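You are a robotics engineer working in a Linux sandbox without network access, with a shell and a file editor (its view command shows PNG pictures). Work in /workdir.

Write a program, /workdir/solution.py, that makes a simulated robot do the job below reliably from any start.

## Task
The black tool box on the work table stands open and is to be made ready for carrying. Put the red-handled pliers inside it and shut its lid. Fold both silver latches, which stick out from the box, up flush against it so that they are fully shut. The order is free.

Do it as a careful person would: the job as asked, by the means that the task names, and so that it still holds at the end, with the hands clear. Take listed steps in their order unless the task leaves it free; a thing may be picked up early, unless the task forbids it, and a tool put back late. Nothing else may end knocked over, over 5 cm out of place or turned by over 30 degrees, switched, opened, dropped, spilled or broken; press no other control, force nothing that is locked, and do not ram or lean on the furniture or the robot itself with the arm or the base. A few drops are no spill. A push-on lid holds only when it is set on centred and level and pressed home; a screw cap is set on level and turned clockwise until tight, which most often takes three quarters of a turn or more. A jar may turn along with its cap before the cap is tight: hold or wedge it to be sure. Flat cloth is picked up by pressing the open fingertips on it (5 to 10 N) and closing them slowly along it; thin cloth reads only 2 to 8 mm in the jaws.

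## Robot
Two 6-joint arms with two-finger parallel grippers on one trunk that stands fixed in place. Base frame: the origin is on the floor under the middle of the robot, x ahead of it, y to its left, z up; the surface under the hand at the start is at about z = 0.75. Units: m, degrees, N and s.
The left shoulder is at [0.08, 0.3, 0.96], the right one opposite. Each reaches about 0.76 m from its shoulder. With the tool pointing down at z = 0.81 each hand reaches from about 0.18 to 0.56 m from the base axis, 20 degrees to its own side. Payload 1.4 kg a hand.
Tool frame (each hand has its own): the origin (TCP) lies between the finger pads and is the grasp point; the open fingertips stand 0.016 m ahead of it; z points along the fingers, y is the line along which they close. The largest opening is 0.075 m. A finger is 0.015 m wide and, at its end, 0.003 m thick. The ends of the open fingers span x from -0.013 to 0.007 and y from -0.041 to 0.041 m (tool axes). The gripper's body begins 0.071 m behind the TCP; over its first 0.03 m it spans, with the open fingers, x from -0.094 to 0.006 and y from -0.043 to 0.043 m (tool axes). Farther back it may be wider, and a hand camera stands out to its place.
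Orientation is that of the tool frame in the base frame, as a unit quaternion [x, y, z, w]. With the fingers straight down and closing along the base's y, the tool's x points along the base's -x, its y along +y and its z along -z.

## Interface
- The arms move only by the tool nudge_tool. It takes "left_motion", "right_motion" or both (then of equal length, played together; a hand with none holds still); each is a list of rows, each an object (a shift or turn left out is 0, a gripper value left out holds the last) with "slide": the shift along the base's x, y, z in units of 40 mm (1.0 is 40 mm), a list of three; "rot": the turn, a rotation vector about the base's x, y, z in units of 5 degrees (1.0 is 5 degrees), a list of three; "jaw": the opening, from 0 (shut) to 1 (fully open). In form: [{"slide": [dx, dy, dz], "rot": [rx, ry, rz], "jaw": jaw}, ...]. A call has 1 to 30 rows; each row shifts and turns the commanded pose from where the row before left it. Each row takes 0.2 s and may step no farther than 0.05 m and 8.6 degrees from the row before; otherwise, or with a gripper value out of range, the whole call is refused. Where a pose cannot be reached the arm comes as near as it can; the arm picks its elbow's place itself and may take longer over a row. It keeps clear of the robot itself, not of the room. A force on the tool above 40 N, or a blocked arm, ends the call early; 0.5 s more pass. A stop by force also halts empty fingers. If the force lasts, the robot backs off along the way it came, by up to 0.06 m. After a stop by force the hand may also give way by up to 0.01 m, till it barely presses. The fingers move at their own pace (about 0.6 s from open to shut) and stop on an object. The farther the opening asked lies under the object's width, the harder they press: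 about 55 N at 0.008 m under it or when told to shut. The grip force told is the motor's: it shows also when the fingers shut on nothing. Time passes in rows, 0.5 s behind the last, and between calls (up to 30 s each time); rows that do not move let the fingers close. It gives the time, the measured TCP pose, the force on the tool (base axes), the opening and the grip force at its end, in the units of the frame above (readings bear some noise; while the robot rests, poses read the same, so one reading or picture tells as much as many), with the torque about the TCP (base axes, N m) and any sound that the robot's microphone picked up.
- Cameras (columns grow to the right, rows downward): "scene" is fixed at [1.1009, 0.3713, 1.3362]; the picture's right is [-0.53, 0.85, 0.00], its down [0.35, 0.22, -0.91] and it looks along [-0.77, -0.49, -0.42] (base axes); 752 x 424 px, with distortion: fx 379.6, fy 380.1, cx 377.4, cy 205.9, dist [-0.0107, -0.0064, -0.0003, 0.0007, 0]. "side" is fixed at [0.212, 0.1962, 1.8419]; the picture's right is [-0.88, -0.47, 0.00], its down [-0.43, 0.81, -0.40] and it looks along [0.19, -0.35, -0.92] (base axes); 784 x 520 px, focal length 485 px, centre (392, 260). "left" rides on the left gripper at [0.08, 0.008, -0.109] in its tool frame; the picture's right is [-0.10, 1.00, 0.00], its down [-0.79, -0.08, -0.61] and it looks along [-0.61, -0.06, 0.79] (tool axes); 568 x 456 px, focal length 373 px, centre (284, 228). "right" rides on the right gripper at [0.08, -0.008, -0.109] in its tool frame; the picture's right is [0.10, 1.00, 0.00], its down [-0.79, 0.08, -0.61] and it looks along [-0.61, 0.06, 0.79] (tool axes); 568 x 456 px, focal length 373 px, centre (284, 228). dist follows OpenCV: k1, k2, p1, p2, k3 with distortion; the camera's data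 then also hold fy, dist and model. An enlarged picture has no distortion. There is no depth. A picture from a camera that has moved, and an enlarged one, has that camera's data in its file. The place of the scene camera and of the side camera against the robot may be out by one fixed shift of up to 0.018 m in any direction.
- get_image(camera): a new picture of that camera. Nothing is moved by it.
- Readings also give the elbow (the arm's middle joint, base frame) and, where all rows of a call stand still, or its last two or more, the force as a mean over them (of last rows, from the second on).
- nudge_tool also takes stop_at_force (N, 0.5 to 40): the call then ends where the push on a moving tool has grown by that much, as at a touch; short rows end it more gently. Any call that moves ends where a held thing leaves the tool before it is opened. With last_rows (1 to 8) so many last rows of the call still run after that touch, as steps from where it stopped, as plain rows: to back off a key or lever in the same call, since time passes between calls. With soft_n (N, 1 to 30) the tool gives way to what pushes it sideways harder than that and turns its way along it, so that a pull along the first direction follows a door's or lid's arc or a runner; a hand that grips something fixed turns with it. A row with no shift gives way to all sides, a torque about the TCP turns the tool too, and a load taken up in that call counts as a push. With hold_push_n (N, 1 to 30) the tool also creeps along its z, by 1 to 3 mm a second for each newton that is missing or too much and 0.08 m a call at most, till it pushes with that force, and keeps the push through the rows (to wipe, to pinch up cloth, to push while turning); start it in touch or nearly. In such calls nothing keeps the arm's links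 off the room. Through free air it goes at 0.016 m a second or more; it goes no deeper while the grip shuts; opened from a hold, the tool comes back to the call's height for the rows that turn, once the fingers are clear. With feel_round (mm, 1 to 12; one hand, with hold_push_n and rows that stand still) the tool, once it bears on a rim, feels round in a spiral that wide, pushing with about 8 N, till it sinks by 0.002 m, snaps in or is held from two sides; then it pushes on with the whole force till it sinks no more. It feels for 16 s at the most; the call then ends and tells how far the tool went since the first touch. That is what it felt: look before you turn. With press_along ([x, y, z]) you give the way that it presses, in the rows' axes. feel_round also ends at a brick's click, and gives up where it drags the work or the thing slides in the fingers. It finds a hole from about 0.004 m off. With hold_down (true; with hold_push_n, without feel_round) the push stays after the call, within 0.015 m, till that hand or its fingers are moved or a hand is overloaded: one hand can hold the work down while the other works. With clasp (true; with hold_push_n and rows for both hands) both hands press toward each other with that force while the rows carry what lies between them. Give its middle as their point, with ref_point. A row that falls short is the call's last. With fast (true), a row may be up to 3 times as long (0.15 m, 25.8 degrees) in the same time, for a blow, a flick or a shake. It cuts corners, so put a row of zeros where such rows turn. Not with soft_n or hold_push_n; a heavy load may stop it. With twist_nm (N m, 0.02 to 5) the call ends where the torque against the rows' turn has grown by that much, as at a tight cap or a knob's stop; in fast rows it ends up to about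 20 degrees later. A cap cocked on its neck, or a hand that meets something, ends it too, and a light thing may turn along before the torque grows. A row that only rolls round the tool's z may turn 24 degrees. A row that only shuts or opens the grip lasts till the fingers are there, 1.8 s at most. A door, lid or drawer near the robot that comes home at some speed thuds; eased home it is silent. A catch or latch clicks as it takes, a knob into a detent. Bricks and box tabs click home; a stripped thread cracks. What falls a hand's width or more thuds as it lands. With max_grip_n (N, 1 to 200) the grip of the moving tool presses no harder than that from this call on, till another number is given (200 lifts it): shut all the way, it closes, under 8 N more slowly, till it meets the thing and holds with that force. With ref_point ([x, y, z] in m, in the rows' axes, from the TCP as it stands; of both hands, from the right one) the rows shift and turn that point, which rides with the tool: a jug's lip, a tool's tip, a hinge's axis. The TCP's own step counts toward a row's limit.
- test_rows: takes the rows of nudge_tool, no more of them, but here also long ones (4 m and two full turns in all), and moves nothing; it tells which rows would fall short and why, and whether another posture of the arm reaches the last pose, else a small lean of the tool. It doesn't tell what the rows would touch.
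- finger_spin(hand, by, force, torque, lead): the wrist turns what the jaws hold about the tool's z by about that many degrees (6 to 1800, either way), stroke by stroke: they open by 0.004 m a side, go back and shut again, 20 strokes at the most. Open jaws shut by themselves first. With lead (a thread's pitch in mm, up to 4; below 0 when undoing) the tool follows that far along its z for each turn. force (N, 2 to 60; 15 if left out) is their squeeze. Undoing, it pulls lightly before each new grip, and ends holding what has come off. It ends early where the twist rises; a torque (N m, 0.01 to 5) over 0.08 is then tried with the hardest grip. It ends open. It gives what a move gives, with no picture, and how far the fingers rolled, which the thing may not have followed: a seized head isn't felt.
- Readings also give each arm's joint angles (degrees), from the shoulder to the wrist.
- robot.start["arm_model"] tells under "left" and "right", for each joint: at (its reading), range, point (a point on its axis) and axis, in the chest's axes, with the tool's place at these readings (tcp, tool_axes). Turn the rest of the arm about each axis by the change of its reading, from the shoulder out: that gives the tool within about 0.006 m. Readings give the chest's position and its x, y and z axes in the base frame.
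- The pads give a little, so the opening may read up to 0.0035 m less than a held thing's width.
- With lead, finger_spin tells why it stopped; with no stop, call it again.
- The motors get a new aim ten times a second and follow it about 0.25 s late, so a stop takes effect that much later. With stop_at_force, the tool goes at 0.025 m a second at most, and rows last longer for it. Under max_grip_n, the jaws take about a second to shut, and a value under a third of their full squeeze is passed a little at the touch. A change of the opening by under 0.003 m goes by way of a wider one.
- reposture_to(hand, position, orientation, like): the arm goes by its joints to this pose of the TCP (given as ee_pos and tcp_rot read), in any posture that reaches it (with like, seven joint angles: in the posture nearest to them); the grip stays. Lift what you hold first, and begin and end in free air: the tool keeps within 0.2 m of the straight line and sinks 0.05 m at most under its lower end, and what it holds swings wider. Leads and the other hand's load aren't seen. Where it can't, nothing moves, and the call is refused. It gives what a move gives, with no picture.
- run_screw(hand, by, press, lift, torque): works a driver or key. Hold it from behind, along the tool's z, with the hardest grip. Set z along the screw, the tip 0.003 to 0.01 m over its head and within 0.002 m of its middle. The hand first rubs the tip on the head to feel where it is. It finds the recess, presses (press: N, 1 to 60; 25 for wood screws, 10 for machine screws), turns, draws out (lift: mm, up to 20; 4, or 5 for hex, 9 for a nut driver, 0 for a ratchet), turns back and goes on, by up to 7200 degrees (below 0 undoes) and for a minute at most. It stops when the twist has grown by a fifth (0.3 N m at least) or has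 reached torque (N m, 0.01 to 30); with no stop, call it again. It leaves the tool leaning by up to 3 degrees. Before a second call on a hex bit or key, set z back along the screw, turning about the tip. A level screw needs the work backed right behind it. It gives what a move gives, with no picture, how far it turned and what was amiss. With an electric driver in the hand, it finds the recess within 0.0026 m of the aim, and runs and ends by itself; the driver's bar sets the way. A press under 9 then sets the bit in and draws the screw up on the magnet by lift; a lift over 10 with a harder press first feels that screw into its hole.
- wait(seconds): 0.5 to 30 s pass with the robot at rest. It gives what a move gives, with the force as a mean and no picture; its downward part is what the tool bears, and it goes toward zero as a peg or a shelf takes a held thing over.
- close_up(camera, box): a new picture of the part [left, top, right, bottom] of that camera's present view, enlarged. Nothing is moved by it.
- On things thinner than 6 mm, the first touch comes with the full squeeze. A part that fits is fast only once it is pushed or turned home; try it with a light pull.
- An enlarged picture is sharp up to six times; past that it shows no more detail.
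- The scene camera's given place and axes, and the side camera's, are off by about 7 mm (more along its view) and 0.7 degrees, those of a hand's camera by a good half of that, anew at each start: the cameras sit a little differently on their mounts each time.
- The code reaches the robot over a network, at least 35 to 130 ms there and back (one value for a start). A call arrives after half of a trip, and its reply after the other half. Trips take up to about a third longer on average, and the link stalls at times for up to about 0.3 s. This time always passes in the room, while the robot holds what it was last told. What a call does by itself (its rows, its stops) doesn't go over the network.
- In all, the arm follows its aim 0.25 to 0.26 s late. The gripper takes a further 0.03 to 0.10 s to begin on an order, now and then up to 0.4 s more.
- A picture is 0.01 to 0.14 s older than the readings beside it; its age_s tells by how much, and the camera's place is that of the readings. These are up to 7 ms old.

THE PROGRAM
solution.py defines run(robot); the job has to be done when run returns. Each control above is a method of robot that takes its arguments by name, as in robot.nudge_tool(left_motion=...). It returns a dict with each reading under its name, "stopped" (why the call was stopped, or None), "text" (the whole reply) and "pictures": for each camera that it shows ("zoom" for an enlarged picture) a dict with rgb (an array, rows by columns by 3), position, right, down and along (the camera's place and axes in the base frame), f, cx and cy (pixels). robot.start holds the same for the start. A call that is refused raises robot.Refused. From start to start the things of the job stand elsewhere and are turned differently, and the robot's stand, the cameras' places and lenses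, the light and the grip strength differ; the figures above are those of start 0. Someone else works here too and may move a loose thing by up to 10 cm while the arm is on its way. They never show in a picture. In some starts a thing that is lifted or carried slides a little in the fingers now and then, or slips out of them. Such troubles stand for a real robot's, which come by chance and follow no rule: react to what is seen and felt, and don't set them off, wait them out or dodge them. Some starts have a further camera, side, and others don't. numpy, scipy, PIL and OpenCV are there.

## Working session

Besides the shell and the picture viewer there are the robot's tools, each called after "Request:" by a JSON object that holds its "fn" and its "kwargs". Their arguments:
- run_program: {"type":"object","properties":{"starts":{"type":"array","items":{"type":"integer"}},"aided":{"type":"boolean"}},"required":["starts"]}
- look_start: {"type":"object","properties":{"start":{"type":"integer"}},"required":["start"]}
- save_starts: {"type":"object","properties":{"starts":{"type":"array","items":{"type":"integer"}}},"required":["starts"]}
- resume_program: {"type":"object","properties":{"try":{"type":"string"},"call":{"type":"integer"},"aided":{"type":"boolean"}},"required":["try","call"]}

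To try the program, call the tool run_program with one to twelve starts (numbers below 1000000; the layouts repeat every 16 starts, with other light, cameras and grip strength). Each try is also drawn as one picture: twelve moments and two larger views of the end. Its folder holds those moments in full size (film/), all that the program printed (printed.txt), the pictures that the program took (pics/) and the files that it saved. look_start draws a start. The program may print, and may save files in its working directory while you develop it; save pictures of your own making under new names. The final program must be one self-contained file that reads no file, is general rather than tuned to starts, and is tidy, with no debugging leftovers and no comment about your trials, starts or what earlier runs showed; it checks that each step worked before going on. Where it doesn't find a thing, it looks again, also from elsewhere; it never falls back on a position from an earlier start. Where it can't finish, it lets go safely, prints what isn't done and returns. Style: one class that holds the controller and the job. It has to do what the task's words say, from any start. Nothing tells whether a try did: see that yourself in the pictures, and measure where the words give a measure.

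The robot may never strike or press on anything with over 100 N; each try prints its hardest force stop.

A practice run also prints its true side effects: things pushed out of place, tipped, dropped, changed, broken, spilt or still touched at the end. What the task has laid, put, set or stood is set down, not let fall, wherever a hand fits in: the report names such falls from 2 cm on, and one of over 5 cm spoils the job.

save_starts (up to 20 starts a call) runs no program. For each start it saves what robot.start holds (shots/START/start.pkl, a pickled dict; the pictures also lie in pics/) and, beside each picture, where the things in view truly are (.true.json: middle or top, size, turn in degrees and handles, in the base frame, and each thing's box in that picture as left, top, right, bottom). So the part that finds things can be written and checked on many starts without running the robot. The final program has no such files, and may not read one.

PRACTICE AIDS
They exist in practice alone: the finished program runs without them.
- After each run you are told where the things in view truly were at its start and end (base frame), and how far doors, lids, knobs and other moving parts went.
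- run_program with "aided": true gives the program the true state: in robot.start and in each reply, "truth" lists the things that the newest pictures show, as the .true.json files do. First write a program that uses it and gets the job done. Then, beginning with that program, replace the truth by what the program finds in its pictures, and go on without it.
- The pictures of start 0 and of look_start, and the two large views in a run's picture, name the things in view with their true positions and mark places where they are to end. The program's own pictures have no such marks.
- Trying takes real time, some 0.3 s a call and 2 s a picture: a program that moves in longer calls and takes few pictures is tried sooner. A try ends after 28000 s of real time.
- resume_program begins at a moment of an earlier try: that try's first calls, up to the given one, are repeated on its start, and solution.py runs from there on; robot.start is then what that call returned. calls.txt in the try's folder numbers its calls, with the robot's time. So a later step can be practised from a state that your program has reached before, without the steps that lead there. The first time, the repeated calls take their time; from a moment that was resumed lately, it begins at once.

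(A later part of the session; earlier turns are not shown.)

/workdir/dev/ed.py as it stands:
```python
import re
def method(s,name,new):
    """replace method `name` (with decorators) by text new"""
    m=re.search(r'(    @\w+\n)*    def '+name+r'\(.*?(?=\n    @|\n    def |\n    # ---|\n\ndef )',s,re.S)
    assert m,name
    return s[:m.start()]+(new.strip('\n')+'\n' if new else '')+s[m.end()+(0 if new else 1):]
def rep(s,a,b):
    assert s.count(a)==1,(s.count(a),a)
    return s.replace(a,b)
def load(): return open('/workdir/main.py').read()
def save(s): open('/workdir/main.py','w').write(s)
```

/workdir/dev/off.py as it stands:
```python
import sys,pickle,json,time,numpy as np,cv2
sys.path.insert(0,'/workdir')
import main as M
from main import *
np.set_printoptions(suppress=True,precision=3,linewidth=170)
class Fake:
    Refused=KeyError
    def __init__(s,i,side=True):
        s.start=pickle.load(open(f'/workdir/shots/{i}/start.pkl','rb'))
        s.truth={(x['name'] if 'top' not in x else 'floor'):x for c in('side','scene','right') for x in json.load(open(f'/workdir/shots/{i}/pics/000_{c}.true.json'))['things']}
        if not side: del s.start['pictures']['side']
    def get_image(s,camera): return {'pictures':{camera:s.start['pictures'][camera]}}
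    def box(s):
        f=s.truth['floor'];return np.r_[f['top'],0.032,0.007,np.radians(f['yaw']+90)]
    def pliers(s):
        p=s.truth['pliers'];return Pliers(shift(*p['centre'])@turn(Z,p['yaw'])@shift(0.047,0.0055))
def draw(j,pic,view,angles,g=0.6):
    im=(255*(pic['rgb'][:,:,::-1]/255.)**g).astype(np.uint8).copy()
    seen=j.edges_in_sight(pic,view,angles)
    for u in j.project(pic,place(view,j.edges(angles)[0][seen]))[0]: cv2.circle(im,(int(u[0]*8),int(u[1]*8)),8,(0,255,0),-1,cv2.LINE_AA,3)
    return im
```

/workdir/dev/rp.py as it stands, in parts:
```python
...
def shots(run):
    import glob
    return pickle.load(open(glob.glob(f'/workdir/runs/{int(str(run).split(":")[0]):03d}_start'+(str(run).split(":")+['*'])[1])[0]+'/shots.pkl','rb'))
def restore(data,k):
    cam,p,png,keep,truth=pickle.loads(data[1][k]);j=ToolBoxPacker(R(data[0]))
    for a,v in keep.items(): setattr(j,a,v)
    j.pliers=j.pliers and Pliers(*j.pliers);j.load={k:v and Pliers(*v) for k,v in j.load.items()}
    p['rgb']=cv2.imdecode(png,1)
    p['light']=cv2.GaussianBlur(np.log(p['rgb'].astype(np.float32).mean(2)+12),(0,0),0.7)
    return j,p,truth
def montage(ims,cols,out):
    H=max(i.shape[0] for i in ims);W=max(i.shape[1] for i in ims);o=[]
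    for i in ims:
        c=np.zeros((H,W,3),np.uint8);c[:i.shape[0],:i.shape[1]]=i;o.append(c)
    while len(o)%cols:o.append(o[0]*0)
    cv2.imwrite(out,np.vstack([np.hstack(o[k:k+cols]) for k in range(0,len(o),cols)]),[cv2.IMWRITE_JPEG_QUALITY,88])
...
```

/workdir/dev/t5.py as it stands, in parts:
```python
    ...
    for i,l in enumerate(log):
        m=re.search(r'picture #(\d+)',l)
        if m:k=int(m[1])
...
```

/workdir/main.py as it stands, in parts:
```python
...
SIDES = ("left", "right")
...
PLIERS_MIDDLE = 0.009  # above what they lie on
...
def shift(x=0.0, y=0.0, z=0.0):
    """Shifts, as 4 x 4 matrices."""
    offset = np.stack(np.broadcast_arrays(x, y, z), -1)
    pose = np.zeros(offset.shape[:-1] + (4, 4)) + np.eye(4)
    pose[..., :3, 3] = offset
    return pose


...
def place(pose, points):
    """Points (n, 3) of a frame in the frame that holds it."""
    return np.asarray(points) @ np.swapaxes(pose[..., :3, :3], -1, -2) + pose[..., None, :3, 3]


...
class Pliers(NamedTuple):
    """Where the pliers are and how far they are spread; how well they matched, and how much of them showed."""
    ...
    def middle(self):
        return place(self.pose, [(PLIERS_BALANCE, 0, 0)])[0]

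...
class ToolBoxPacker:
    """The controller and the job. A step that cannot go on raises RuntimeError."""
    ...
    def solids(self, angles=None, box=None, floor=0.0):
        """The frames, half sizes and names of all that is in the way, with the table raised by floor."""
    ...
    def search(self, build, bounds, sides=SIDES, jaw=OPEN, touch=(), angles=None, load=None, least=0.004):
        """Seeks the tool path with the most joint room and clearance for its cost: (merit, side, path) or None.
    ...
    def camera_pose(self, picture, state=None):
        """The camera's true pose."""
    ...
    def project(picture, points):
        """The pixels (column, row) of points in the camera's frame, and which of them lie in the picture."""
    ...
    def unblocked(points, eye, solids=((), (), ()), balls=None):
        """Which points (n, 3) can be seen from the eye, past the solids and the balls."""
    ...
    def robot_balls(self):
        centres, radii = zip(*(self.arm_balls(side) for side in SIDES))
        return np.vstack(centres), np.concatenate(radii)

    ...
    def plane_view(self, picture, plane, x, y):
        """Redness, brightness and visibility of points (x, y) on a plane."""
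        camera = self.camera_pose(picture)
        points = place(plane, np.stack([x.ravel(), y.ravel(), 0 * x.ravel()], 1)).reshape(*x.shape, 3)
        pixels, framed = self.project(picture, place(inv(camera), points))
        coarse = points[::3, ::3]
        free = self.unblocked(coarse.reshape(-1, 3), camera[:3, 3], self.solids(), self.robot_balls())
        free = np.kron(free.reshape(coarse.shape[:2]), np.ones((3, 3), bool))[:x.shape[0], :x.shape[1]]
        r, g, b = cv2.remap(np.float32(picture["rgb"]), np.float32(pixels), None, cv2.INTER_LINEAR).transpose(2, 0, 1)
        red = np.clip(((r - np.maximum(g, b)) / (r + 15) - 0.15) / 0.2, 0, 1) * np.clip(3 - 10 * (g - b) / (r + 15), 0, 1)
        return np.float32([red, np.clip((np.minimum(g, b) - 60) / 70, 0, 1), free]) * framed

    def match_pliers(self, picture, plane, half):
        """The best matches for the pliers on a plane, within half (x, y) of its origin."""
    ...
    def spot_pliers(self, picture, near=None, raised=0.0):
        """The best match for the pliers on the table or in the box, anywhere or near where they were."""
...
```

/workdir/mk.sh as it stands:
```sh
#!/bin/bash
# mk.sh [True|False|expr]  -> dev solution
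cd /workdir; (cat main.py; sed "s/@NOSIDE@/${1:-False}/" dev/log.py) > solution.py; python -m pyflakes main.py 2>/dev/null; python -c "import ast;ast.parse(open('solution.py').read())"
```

View /workdir/v/a.jpg

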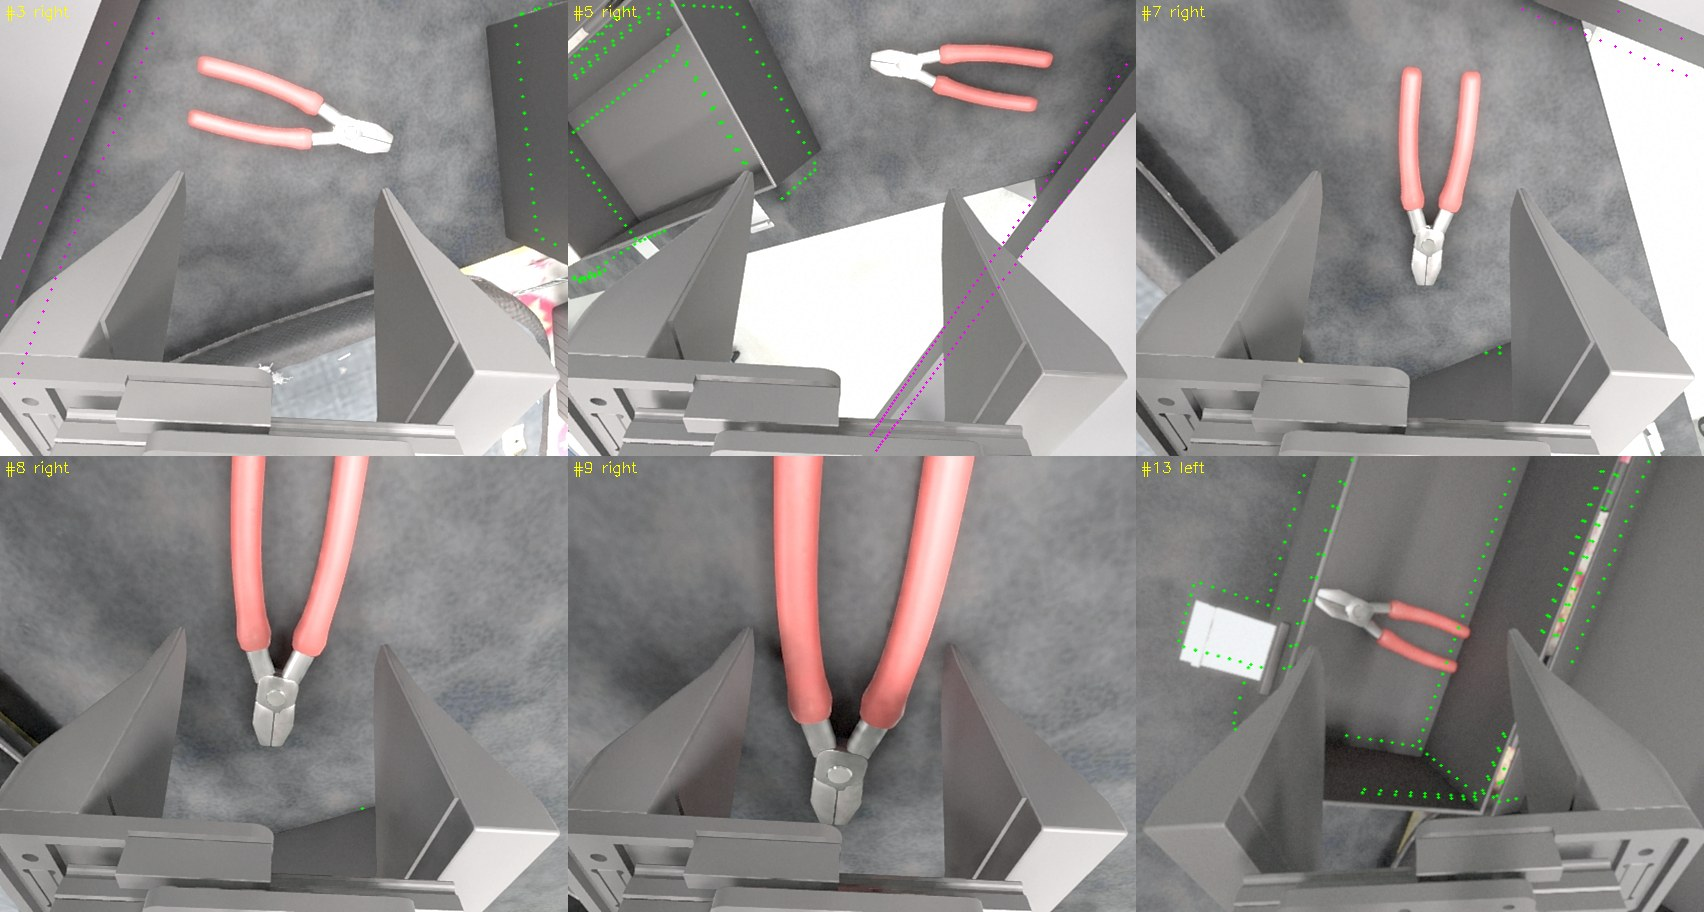

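```bash
cd /workdir/dev; cat t5.py; cat > t6.py <<'EOF'
import sys,glob,re
from rp import *
import main
CAP=float(sys.argv[1])
def plane_view(self, picture, plane, x, y):
    camera = self.camera_pose(picture)
    points = place(plane, np.stack([x.ravel(), y.ravel(), 0 * x.ravel()], 1)).reshape(*x.shape, 3)
    pixels, framed = self.project(picture, place(inv(camera), points))
    coarse = points[::3, ::3]
    free = self.unblocked(coarse.reshape(-1, 3), camera[:3, 3], self.solids(), self.robot_balls())
    free = np.kron(free.reshape(coarse.shape[:2]), np.ones((3, 3), bool))[:x.shape[0], :x.shape[1]]
    r, g, b = cv2.remap(np.float32(picture["rgb"]), np.float32(pixels), None, cv2.INTER_LINEAR).transpose(2, 0, 1)
    level=np.minimum(r,CAP)+15 if CAP>0 else np.minimum(r+15,420-r-CAP)
    red = np.clip(((r - np.maximum(g, b)) / level - 0.15) / 0.2, 0, 1) * np.clip(3 - 10 * (g - b) / (r + 15), 0, 1)
    return np.float32([red, np.clip((np.minimum(g, b) - 60) / 70, 0, 1), free]) * framed
ToolBoxPacker.plane_view=plane_view
T=[];F=[]
for run in ['10:0','10:2','11:1','11:4','11:6','11:7','12:12','12:3','12:5','12:8']:
    d=shots(run);log=open(glob.glob(f'/workdir/runs/0{run.replace(":","_start")}/log.txt')[0]).read()
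    ks=[];k=None
    for l in log.split('\n'):
        m=re.search(r'picture #(\d+)',l)
        if m:k=int(m[1])
        if ' spot ' in l and k<45: ks.append(k)
    out=[]
    for k in ks:
        j,p,t=restore(d,k)
        if 'pliers' not in t: continue
        c=np.array(t['pliers']['centre'])
        wide=p['name'] not in SIDES or (run=='12:8' and k>14)
        near=None if wide else Pliers(shift(*c)@shift(0.05))
        ms=j.match_pliers(p,shift(0.42,0,j.table+PLIERS_MIDDLE),(0.3,0.55)) if wide else [j.spot_pliers(p,near)]
        for m in ms:
            ok=norm(m.middle[:2]-c[:2])<0.06
            (T if ok else F).append((round(float(m.score),2),round(float(m.shown),2),run,k))
print(CAP,'true low',sorted(T)[:10],'mean',np.mean([t[0] for t in T]).round(3),len(T))
print(CAP,'false high',sorted([f for f in F if f[1]>0.2])[::-1][:10])
EOF
export OMP_NUM_THREADS=1 OPENBLAS_NUM_THREADS=1; (timeout 550 python t6.py 255 > /tmp/a1 2>&1 &  timeout 550 python t6.py 150 > /tmp/a2 2>&1; wait); cat /tmp/a1 /tmp/a2
```

```text
from rp import *
import re
for run in sys.argv[1:]:
    d=shots(run);n,st=run.split(':');log=open(f'/workdir/runs/{int(n):03d}_start{st}/log.txt').read().split('\n')
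    k=None
    for i,l in enumerate(log):
        m=re.search(r'picture #(\d+)',l)
        if m:k=int(m[1])
        if 'spot ' in l:
            j,p,t=restore(d,k)
            if 'observe' in log[i-1]: j.observe(p)
            tp=t.get('pliers');P=tp and Pliers(shift(*tp['centre'])@turn(Z,tp['yaw'])@shift(0.047,0.0055))
            near=None if p['name'] not in SIDES else (P or j.pliers)
            t0=time.time();m=j.spot_pliers(p,near)
            contact=''
            if 'settle' in log[i+1]:
                q=[x for x in log[i:i+30] if ' n4 ' in x and 'w 0.07' not in x][0]
                tip=np.array(re.search(r'tip \[(.*?)\]',q)[1].split(),float);contact='contact %.0f'%((place(j.box,[tip])[0,2]-j.table)*1000)
            print(run,k,p['name'],'old',l.split()[3],f'new {m.score:.2f} {m.shown:.2f} spread {m.spread:.0f} h {(m.pose[2,3]-j.table-0.009)*1000:.0f}',contact,'| err',P and ((m.middle-P.middle)*1000).round(),'eye %.2f'%norm(j.camera_pose(p)[:3,3]-m.middle),f'{time.time()-t0:.1f}s',flush=True)
255.0 true low [(0.41, 0.85, '12:8', 28), (0.46, 1.0, '12:5', 3), (0.47, 0.87, '11:7', 1), (0.48, 0.92, '11:1', 1), (0.49, 0.99, '11:4', 1), (0.56, 0.83, '12:8', 35), (0.58, 0.78, '12:8', 35), (0.59, 1.0, '12:8', 2), (0.59, 1.0, '12:8', 2), (0.61, 1.0, '11:1', 1)] mean 0.829 77
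255.0 false high [(0.89, 1.0, '10:2', 3), (0.8, 0.7, '12:12', 2), (0.75, 0.76, '12:8', 26), (0.75, 0.76, '12:8', 12), (0.75, 0.76, '12:8', 12), (0.75, 0.73, '12:8', 27), (0.75, 0.73, '12:8', 27), (0.74, 0.78, '12:8', 40), (0.74, 0.74, '12:8', 13), (0.74, 0.74, '12:8', 13)]
150.0 true low [(0.41, 0.85, '12:8', 28), (0.47, 0.87, '11:7', 1), (0.48, 0.92, '11:1', 1), (0.49, 0.99, '11:4', 1), (0.56, 0.83, '12:8', 35), (0.58, 0.78, '12:8', 35), (0.58, 1.0, '12:8', 2), (0.58, 1.0, '12:8', 2), (0.61, 1.0, '11:1', 1), (0.65, 1.0, '11:6', 7)] mean 0.835 77
150.0 false high [(0.89, 1.0, '10:2', 3), (0.87, 0.27, '12:8', 18), (0.8, 0.7, '12:12', 2), (0.75, 0.76, '12:8', 26), (0.75, 0.76, '12:8', 12), (0.75, 0.76, '12:8', 12), (0.75, 0.73, '12:8', 27), (0.75, 0.73, '12:8', 27), (0.75, 0.42, '12:8', 14), (0.74, 0.78, '12:8', 40)]
```

```bash
cd /workdir/dev; cat > t7.py <<'EOF'
from rp import *
ims=[]
for run,k in (('12:12',2),('12:8',12),('12:8',13),('12:8',14),('11:4',1),('12:8',28)):
    d=shots(run);j,p,t=restore(d,k);im=p['rgb'][:,:,::-1].copy()
    for m in j.match_pliers(p,shift(0.42,0,j.table+PLIERS_MIDDLE),(0.3,0.55)):
        print(run,k,m.middle.round(3),round(m.score,2),round(m.shown,2),round(m.spread),t['pliers']['centre'])
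        u,ok=j.project(p,place(inv(j.camera_pose(p)),m.points()))
        for a in u: cv2.circle(im,(int(a[0]),int(a[1])),1,(0,255,0),-1)
        cv2.putText(im,f'{m.score:.2f}',(int(u[0,0]),int(u[0,1])),0,0.5,(0,255,255),1)
    ims.append(im)
montage(ims,2,'/workdir/v/a.jpg')
EOF
python t7.py
```

```text
12:12 2 [ 0.532 -0.245  0.762] 0.94 0.92 0 [0.534, -0.234, 0.758]
12:12 2 [ 0.534 -0.303  0.762] 0.8 0.7 0 [0.534, -0.234, 0.758]
12:12 2 [0.825 0.466 0.762] 0.56 0.58 36 [0.534, -0.234, 0.758]
12:8 12 [0.693 0.017 0.765] 0.8 1.0 0 [0.675, 0.006, 0.768]
12:8 12 [0.72  0.069 0.765] 0.75 0.76 0 [0.675, 0.006, 0.768]
12:8 12 [0.72  0.069 0.765] 0.75 0.76 0 [0.675, 0.006, 0.768]
12:8 13 [0.68  0.006 0.765] 0.88 1.0 1 [0.675, 0.006, 0.768]
12:8 13 [0.706 0.058 0.765] 0.74 0.74 0 [0.675, 0.006, 0.768]
12:8 13 [0.707 0.058 0.765] 0.74 0.74 0 [0.675, 0.006, 0.768]
12:8 14 [ 0.758 -0.086  0.765] 0.59 0.58 35 [0.675, 0.006, 0.768]
12:8 14 [ 0.777 -0.064  0.765] 0.62 0.53 13 [0.675, 0.006, 0.768]
12:8 14 [ 0.747 -0.09   0.765] 0.56 0.61 29 [0.675, 0.006, 0.768]
11:4 1 [ 0.284 -0.153  0.765] 0.49 0.99 8 [0.287, -0.126, 0.758]
11:4 1 [ 0.348 -0.14   0.765] 0.43 0.81 5 [0.287, -0.126, 0.758]
11:4 1 [ 0.844 -0.079  0.765] 0.56 0.42 0 [0.287, -0.126, 0.758]
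12:8 28 [0.694 0.021 0.761] 0.41 0.85 4 [0.675, 0.006, 0.768]
12:8 28 [0.723 0.074 0.761] 0.46 0.75 4 [0.675, 0.006, 0.768]
12:8 28 [0.723 0.068 0.761] 0.37 0.64 0 [0.675, 0.006, 0.768]
```

View /workdir/v/a.jpg

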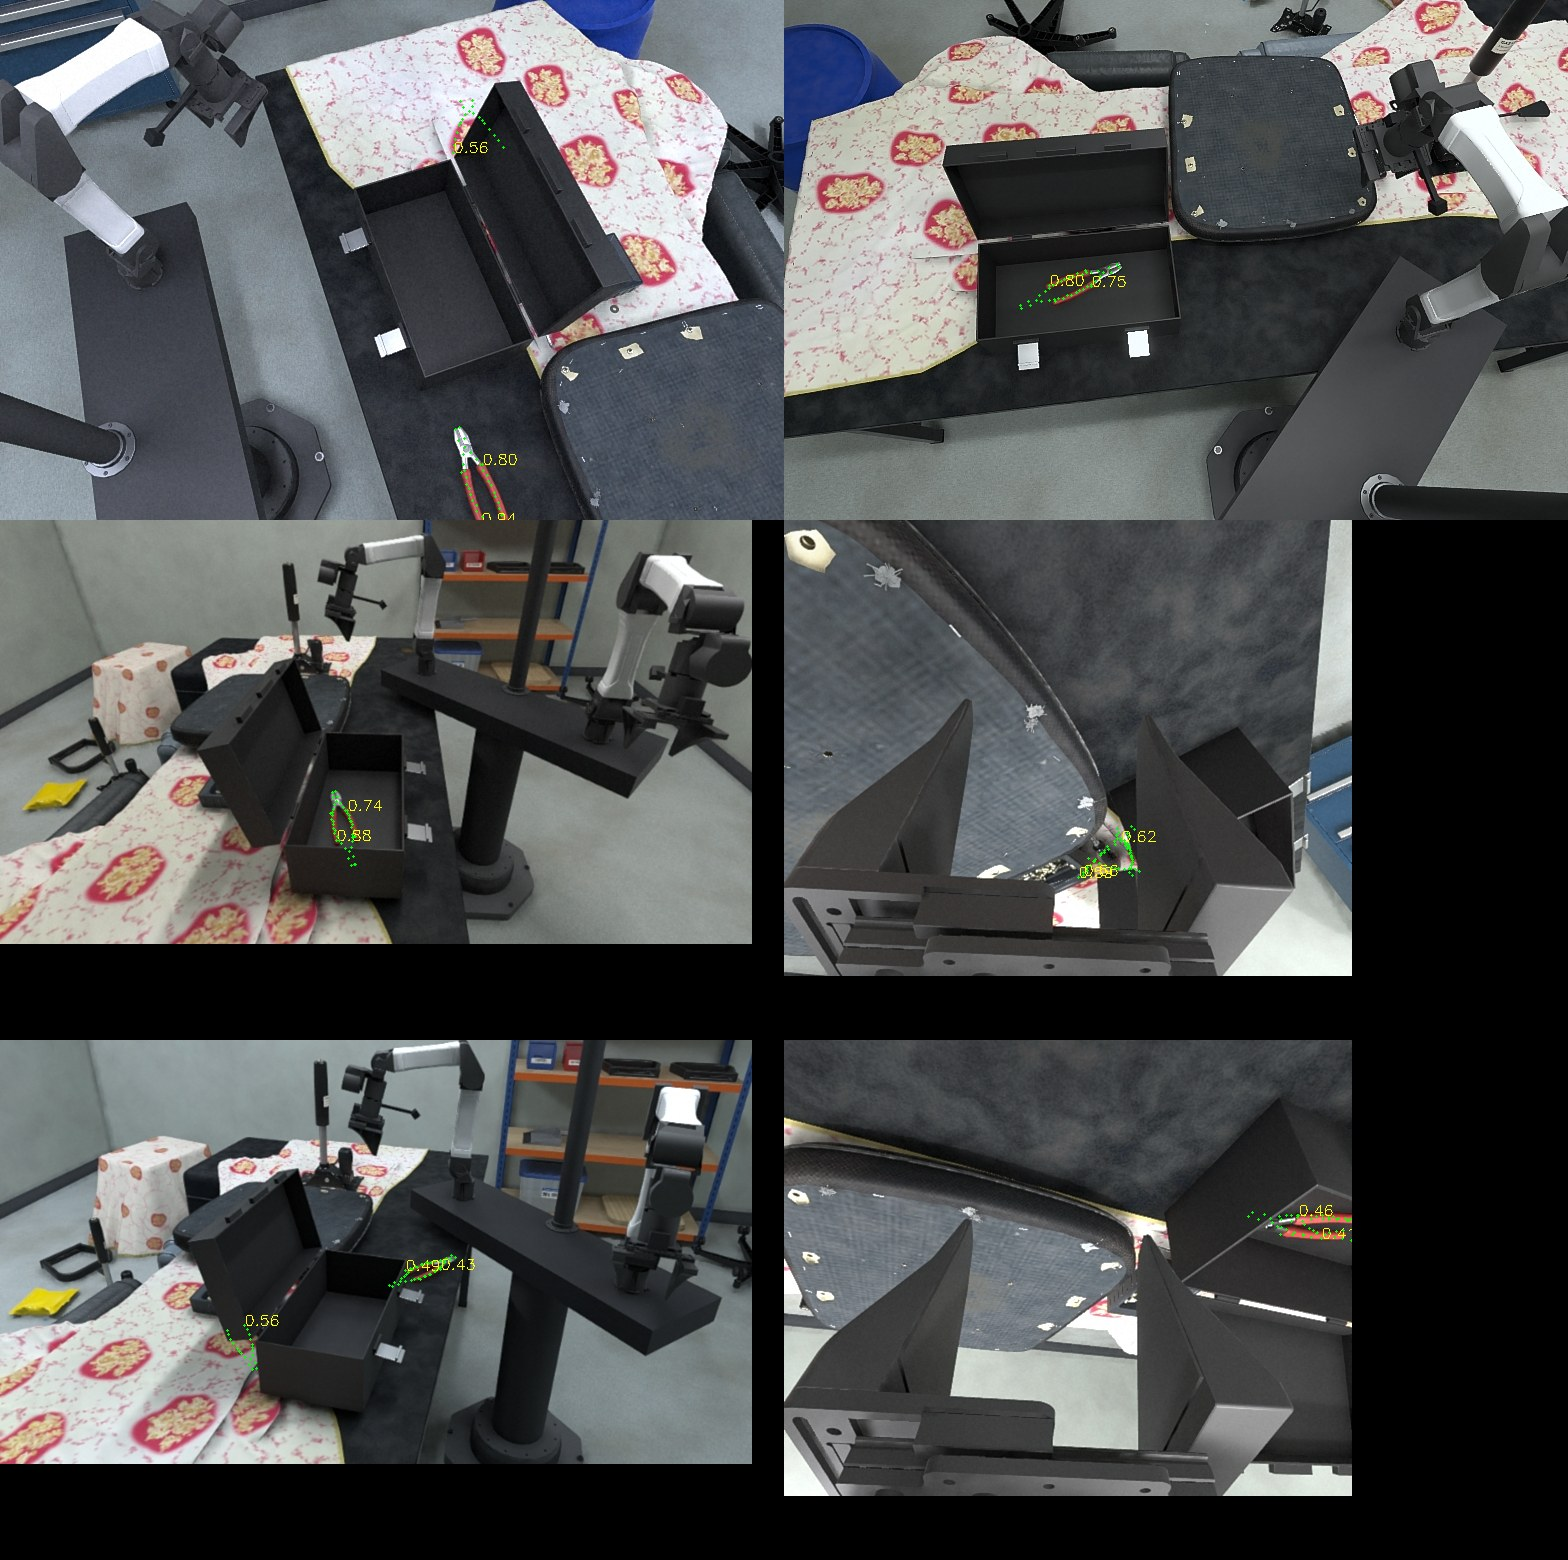

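```bash
cd /workdir/dev; cat > e11.py <<'EOF'
from ed import *
s=load()
s=rep(s,'''        red = np.clip(((r - np.maximum(g, b)) / (r + 15) - 0.15) / 0.2, 0, 1) * np.clip(3 - 10 * (g - b) / (r + 15), 0, 1)
''','''        saturation = (r - np.maximum(g, b)) / (np.minimum(r, 160) + 15)  # overexposed handles look pink
        red = np.clip((saturation - 0.15) / 0.2, 0, 1) * np.clip(3 - 10 * (g - b) / (r + 15), 0, 1)
''')
save(s)
EOF
python e11.py; cd ..; ./mk.sh True
```

```text
(no output)
```

Request:
{"fn": "run_program", "kwargs": {"starts": [104,102,105,106,107,109], "aided": true}}

```text
start 104: the program ran to its end; ended at 211 s after 89 calls; force stops 0; side effects: none; picture: runs/013_start104/film.png
truly, at the start (base frame, m): pliers middle [0.39, -0.197, 0.758], turned -108.0 degrees; tool box top [0.658, 0.034, 0.76], turned -135.0 degrees; tool box lid middle [0.778, -0.095, 0.975], turned to 105.0 degrees (shut 0.0, open 105.0); left catch middle [0.642, 0.201, 0.841], turned to 100.0 degrees (shut 0.0, open 100.0); right catch middle [0.487, 0.045, 0.835], turned to 100.0 degrees (shut 0.0, open 100.0); screw middle [0.573, -0.256, 0.821], turned -135.0 degrees; chair seat middle [0.573, -0.527, 0.79], turned -135.0 degrees; screw middle [0.749, -0.227, 0.769], turned 156.0 degrees; tool box middle [0.656, 0.033, 0.82], turned -135.0 degrees; washer middle [0.766, -0.319, 0.751], turned -135.0 degrees; screw middle [0.767, -0.232, 0.771], turned -19.0 degrees; screw middle [0.776, -0.241, 0.77], turned -131.0 degrees; flat screwdriver middle [0.372, -0.714, 0.764], turned -39.0 degrees; screw middle [0.779, -0.216, 0.767], turned 75.0 degrees; screw middle [0.793, -0.283, 0.766], turned -138.0 degrees; screw middle [0.781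, -0.196, 0.766], turned 48.0 degrees
truly, at the end (base frame, m): pliers middle [0.685, 0.02, 0.768], turned -113.0 degrees; tool box top [0.659, 0.035, 0.76], turned -135.0 degrees; tool box lid middle [0.652, 0.039, 0.921], turned to -0.0 degrees (shut 0.0, open 105.0); left catch middle [0.65, 0.197, 0.872], turned to 0.1 degrees (shut 0.0, open 100.0); right catch middle [0.495, 0.041, 0.869], turned to 0.0 degrees (shut 0.0, open 100.0); flat screwdriver middle [0.372, -0.714, 0.764], turned -39.0 degrees; chair seat middle [0.573, -0.527, 0.79], turned -135.0 degrees; screw middle [0.658, -0.351, 0.821], turned -135.0 degrees; rocking housing middle [0.236, -0.852, 0.809], turned to -0.0 degrees (shut 0.0, open 12.0)
truly, parts that move: tool box lid turns from 0 (shut) to 105 (open) degrees: 105 at the start, -0 to 105 on the way, -0 at the end; left catch turns from 0 (shut) to 100 (open) degrees: 100 at the start, 0.1 to 100 on the way, 0.1 at the end; right catch turns from 0 (shut) to 100 (open) degrees: 100 at the start, 0 to 100 on the way, 0 at the end; rocking housing turns from 0 (shut) to 12 (open) degrees: -0 at the start, -0 to -0 on the way, -0 at the end
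Done: the pliers are in the box, and its lid and both latches are shut.
t 211.0 cpu 54

start 102: the program ran to its end; ended at 290 s after 130 calls; force stops 0; side effects: tool box was pushed out of place; picture: runs/013_start102/film.png
truly, at the start (base frame, m): pliers middle [0.473, -0.273, 0.758], turned 111.0 degrees; tool box top [0.591, 0.139, 0.76], turned -90.0 degrees; tool box lid middle [0.767, 0.133, 0.975], turned to 105.0 degrees (shut 0.0, open 105.0); left catch middle [0.462, 0.247, 0.841], turned to 100.0 degrees (shut 0.0, open 100.0); right catch middle [0.463, 0.027, 0.835], turned to 100.0 degrees (shut 0.0, open 100.0); tool box middle [0.59, 0.137, 0.82], turned -90.0 degrees
truly, at the end (base frame, m): pliers middle [0.564, 0.075, 0.762], turned -55.0 degrees; tool box top [0.556, 0.092, 0.754], turned -77.0 degrees; tool box lid middle [0.552, 0.091, 0.915], turned to -0.0 degrees (shut 0.0, open 105.0); left catch middle [0.416, 0.173, 0.867], turned to 0.1 degrees (shut 0.0, open 100.0); right catch middle [0.466, -0.042, 0.867], turned to 0.0 degrees (shut 0.0, open 100.0)
truly, parts that move: tool box lid turns from 0 (shut) to 105 (open) degrees: 105 at the start, -0 to 105 on the way, -0 at the end; left catch turns from 0 (shut) to 100 (open) degrees: 100 at the start, 0.1 to 100 on the way, 0.1 at the end; right catch turns from 0 (shut) to 100 (open) degrees: 100 at the start, 0 to 100 on the way, 0 at the end
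Trying again: right hand: a pose is out of reach.
Trying again: right hand: a pose is out of reach.
Done: the pliers are in the box, and its lid and both latches are shut.
t 290.4 cpu 79

start 105: the program ran to its end; ended at 440 s after 217 calls; force stops 7, the hardest at 43 N; side effects: none; picture: runs/013_start105/film.png
truly, at the start (base frame, m): pliers middle [0.394, -0.191, 0.758], turned -128.0 degrees; tool box top [0.622, 0.07, 0.76], turned -135.0 degrees; tool box lid middle [0.742, -0.059, 0.975], turned to 105.0 degrees (shut 0.0, open 105.0); left catch middle [0.607, 0.236, 0.841], turned to 100.0 degrees (shut 0.0, open 100.0); right catch middle [0.452, 0.081, 0.835], turned to 100.0 degrees (shut 0.0, open 100.0); screw middle [0.537, -0.221, 0.821], turned -135.0 degrees; chair seat middle [0.538, -0.492, 0.79], turned -135.0 degrees; tool box middle [0.621, 0.069, 0.82], turned -135.0 degrees; screw middle [0.713, -0.192, 0.769], turned 156.0 degrees; washer middle [0.731, -0.283, 0.751], turned -135.0 degrees; screw middle [0.732, -0.197, 0.771], turned -19.0 degrees; screw middle [0.74, -0.206, 0.77], turned -131.0 degrees; screw middle [0.757, -0.247, 0.766], turned -138.0 degrees; screw middle [0.744, -0.181, 0.767], turned 75.0 degrees; flat screwdriver middle [0.336, -0.679, 0.764], turned -39.0 degrees; screw middle [0.749, -0.2, 0.771], turned -158.0 degrees
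truly, at the end (base frame, m): pliers middle [0.394, -0.191, 0.758], turned -128.0 degrees; tool box top [0.622, 0.07, 0.76], turned -135.0 degrees; tool box lid middle [0.742, -0.059, 0.975], turned to 105.0 degrees (shut 0.0, open 105.0); left catch middle [0.607, 0.236, 0.841], turned to 100.0 degrees (shut 0.0, open 100.0); right catch middle [0.452, 0.081, 0.835], turned to 100.0 degrees (shut 0.0, open 100.0); flat screwdriver middle [0.336, -0.679, 0.764], turned -39.0 degrees; chair seat middle [0.538, -0.492, 0.79], turned -135.0 degrees; gas lift column middle [0.221, -0.834, 1.078], slid to 0.1 (shut 0.0, open 0.1); screw middle [0.622, -0.316, 0.821], turned -135.0 degrees; rocking housing middle [0.201, -0.816, 0.809], turned to -0.0 degrees (shut 0.0, open 12.0); tilt mechanism middle [0.209, -0.823, 0.773], turned -131.0 degrees
truly, parts that move: tool box lid turns from 0 (shut) to 105 (open) degrees: 105 at the start, 105 to 105 on the way, 105 at the end; left catch turns from 0 (shut) to 100 (open) degrees: 100 at the start, 100 to 100 on the way, 100 at the end; right catch turns from 0 (shut) to 100 (open) degrees: 100 at the start, 100 to 100 on the way, 100 at the end; tension knob turns from 0 (shut) to 2160 (open) degrees: 720 at the start, 720 to 720 on the way, 720 at the end; gas lift column slides from 0 (shut) to 100 (open) mm: 100 at the start, 100 to 100 on the way, 100 at the end; rocking housing turns from 0 (shut) to 12 (open) degrees: -0 at the start, -0 to -0 on the way, -0 at the end
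Trying again: right hand: stopped in row 1 (right hand): the force on the tool passed its limit at 40 N (the readings are from after the stop); the commanded pose is now the measured one.
Trying again: right hand: stopped in row 1 (right hand): the force on the tool passed its limit at 40 N (the readings are from after the stop); the commanded pose is now the measured one.
Trying again: the pliers are no longer where they were.
Trying again: right hand: stopped in row 1 (right hand): the force on the tool passed its limit at 43 N (the readings are from after the stop); the commanded pose is now the measured one.
Trying again: the pliers are no longer where they were.
Trying again: right hand: stopped in row 1 (right hand): the force on the tool passed its limit at 40 N (the readings are from after the stop); the commanded pose is now the measured one.
Trying again: right hand: stopped in row 1 (right hand): the force on the tool passed its limit at 40 N (the readings are from after the stop); the commanded pose is now the measured one.
Trying again: right hand: stopped in row 1 (right hand): the force on the tool passed its limit at 40 N (the readings are from after the stop); the commanded pose is now the measured one.
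Trying again: right hand: stopped in row 1 (right hand): the force on the tool passed its limit at 40 N (the readings are from after the stop); the commanded pose is now the measured one.
Not done: the pliers are not in the box; the lid is not shut; the right latch is not shut; the left latch is not shut.
t 439.9 cpu 126

start 106: the program ran to its end; ended at 248 s after 111 calls; force stops 0; side effects: none; picture: runs/013_start106/film.png
truly, at the start (base frame, m): pliers middle [0.299, -0.111, 0.758], turned -103.0 degrees; tool box top [0.587, 0.034, 0.76], turned -135.0 degrees; tool box lid middle [0.707, -0.095, 0.975], turned to 105.0 degrees (shut 0.0, open 105.0); left catch middle [0.572, 0.201, 0.841], turned to 100.0 degrees (shut 0.0, open 100.0); right catch middle [0.417, 0.045, 0.835], turned to 100.0 degrees (shut 0.0, open 100.0); screw middle [0.502, -0.256, 0.821], turned -135.0 degrees; screw middle [0.587, -0.351, 0.821], turned -135.0 degrees; chair seat middle [0.502, -0.527, 0.79], turned -135.0 degrees; screw middle [0.678, -0.227, 0.769], turned 156.0 degrees; screw middle [0.684, -0.224, 0.766], turned -90.0 degrees; washer middle [0.696, -0.319, 0.751], turned -135.0 degrees; screw middle [0.696, -0.232, 0.771], turned -19.0 degrees; screw middle [0.705, -0.241, 0.77], turned -131.0 degrees; tool box middle [0.585, 0.033, 0.82], turned -135.0 degrees; washer middle [0.703, -0.216, 0.763], turned -75.0 degrees; screw middle [0.708, -0.216, 0.767], turned 75.0 degrees
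truly, at the end (base frame, m): pliers middle [0.581, 0.03, 0.767], turned -130.0 degrees; tool box top [0.592, 0.03, 0.76], turned -133.0 degrees; tool box lid middle [0.584, 0.034, 0.921], turned to -0.0 degrees (shut 0.0, open 105.0); left catch middle [0.577, 0.191, 0.872], turned to 0.1 degrees (shut 0.0, open 100.0); right catch middle [0.427, 0.03, 0.868], turned to 0.0 degrees (shut 0.0, open 100.0); chair seat middle [0.502, -0.527, 0.79], turned -135.0 degrees; flat screwdriver middle [0.301, -0.714, 0.764], turned -39.0 degrees; screw middle [0.502, -0.256, 0.821], turned -135.0 degrees; screw middle [0.587, -0.351, 0.821], turned -135.0 degrees; tension knob middle [0.124, -0.815, 0.846], turned to 720.0 degrees (shut 0.0, open 2160.0); gas lift column middle [0.185, -0.869, 1.078], slid to 0.1 (shut 0.0, open 0.1)
truly, parts that move: tool box lid turns from 0 (shut) to 105 (open) degrees: 105 at the start, -0 to 105 on the way, -0 at the end; left catch turns from 0 (shut) to 100 (open) degrees: 100 at the start, 0.1 to 100 on the way, 0.1 at the end; right catch turns from 0 (shut) to 100 (open) degrees: 100 at the start, 0 to 100 on the way, 0 at the end; gas lift column slides from 0 (shut) to 100 (open) mm: 100 at the start, 100 to 100 on the way, 100 at the end; tension knob turns from 0 (shut) to 2160 (open) degrees: 720 at the start, 720 to 720 on the way, 720 at the end
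Done: the pliers are in the box, and its lid and both latches are shut.
t 247.7 cpu 70

start 107: the program ran to its end; ended at 245 s after 99 calls; force stops 0; side effects: none; picture: runs/013_start107/film.png
truly, at the start (base frame, m): pliers middle [0.239, -0.085, 0.758], turned 3.0 degrees; tool box top [0.552, 0.07, 0.76], turned -135.0 degrees; tool box lid middle [0.672, -0.059, 0.975], turned to 105.0 degrees (shut 0.0, open 105.0); left catch middle [0.536, 0.236, 0.841], turned to 100.0 degrees (shut 0.0, open 100.0); right catch middle [0.381, 0.081, 0.835], turned to 100.0 degrees (shut 0.0, open 100.0); screw middle [0.551, -0.316, 0.821], turned -135.0 degrees; chair seat middle [0.467, -0.492, 0.79], turned -135.0 degrees; tool box middle [0.55, 0.069, 0.82], turned -135.0 degrees; screw middle [0.643, -0.192, 0.769], turned 156.0 degrees; screw middle [0.649, -0.189, 0.766], turned -90.0 degrees; screw middle [0.661, -0.197, 0.771], turned -19.0 degrees; screw middle [0.67, -0.206, 0.77], turned -131.0 degrees; screw middle [0.688, -0.225, 0.769], turned 87.0 degrees; screw middle [0.679, -0.2, 0.771], turned -158.0 degrees; washer middle [0.668, -0.18, 0.763], turned -75.0 degrees; screw middle [0.673, -0.181, 0.767], turned 75.0 degrees
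truly, at the end (base frame, m): pliers middle [0.523, 0.03, 0.767], turned -72.0 degrees; tool box top [0.559, 0.061, 0.76], turned -131.0 degrees; tool box lid middle [0.552, 0.064, 0.921], turned to -0.0 degrees (shut 0.0, open 105.0); left catch middle [0.54, 0.222, 0.872], turned to 0.1 degrees (shut 0.0, open 100.0); right catch middle [0.395, 0.057, 0.868], turned to 0.0 degrees (shut 0.0, open 100.0); chair seat middle [0.467, -0.492, 0.79], turned -135.0 degrees; flat screwdriver middle [0.266, -0.679, 0.764], turned -39.0 degrees; screw middle [0.551, -0.316, 0.821], turned -135.0 degrees; screw middle [0.639, -0.404, 0.821], turned -135.0 degrees; gas lift column middle [0.15, -0.834, 1.078], slid to 0.1 (shut 0.0, open 0.1); tension knob middle [0.089, -0.78, 0.846], turned to 720.0 degrees (shut 0.0, open 2160.0)
truly, parts that move: tool box lid turns from 0 (shut) to 105 (open) degrees: 105 at the start, -0 to 105 on the way, -0 at the end; left catch turns from 0 (shut) to 100 (open) degrees: 100 at the start, 0.1 to 100 on the way, 0.1 at the end; right catch turns from 0 (shut) to 100 (open) degrees: 100 at the start, 0 to 100 on the way, 0 at the end; gas lift column slides from 0 (shut) to 100 (open) mm: 100 at the start, 100 to 100 on the way, 100 at the end; tension knob turns from 0 (shut) to 2160 (open) degrees: 720 at the start, 720 to 720 on the way, 720 at the end; rocking housing turns from 0 (shut) to 12 (open) degrees: -0 at the start, -0 to -0 on the way, -0 at the end
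Done: the pliers are in the box, and its lid and both latches are shut.
t 245.0 cpu 76

start 109: the program ran to its end; ended at 228 s after 94 calls; force stops 0; side effects: none; picture: runs/013_start109/film.png
truly, at the start (base frame, m): pliers middle [0.242, -0.131, 0.758], turned -128.0 degrees; tool box top [0.587, 0.034, 0.76], turned -135.0 degrees; tool box lid middle [0.707, -0.095, 0.975], turned to 105.0 degrees (shut 0.0, open 105.0); left catch middle [0.572, 0.201, 0.841], turned to 100.0 degrees (shut 0.0, open 100.0); right catch middle [0.417, 0.045, 0.835], turned to 100.0 degrees (shut 0.0, open 100.0); screw middle [0.502, -0.256, 0.821], turned -135.0 degrees; screw middle [0.587, -0.351, 0.821], turned -135.0 degrees; chair seat middle [0.502, -0.527, 0.79], turned -135.0 degrees; screw middle [0.678, -0.227, 0.769], turned 156.0 degrees; screw middle [0.696, -0.232, 0.771], turned -19.0 degrees; screw middle [0.705, -0.241, 0.77], turned -131.0 degrees; tool box middle [0.585, 0.033, 0.82], turned -135.0 degrees; washer middle [0.703, -0.216, 0.763], turned -75.0 degrees; screw middle [0.708, -0.216, 0.767], turned 75.0 degrees; screw middle [0.714, -0.235, 0.771], turned -158.0 degrees; screw middle [0.723, -0.26, 0.769], turned 87.0 degrees
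truly, at the end (base frame, m): pliers middle [0.641, 0.039, 0.769], turned 51.0 degrees; tool box top [0.592, 0.029, 0.76], turned -132.0 degrees; tool box lid middle [0.585, 0.032, 0.921], turned to -0.0 degrees (shut 0.0, open 105.0); left catch middle [0.576, 0.19, 0.872], turned to 0.1 degrees (shut 0.0, open 100.0); right catch middle [0.428, 0.027, 0.868], turned to 0.0 degrees (shut 0.0, open 100.0); chair seat middle [0.502, -0.527, 0.79], turned -135.0 degrees; flat screwdriver middle [0.301, -0.714, 0.764], turned -39.0 degrees; screw middle [0.587, -0.351, 0.821], turned -135.0 degrees; tension knob middle [0.124, -0.815, 0.846], turned to 720.0 degrees (shut 0.0, open 2160.0); gas lift column middle [0.185, -0.869, 1.078], slid to 0.1 (shut 0.0, open 0.1)
truly, parts that move: tool box lid turns from 0 (shut) to 105 (open) degrees: 105 at the start, -0 to 105 on the way, -0 at the end; left catch turns from 0 (shut) to 100 (open) degrees: 100 at the start, 0.1 to 100 on the way, 0.1 at the end; right catch turns from 0 (shut) to 100 (open) degrees: 100 at the start, 0 to 100 on the way, 0 at the end; gas lift column slides from 0 (shut) to 100 (open) mm: 100 at the start, 100 to 100 on the way, 100 at the end; tension knob turns from 0 (shut) to 2160 (open) degrees: 720 at the start, 720 to 720 on the way, 720 at the end
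Done: the pliers are in the box, and its lid and both latches are shut.
t 227.9 cpu 66
```

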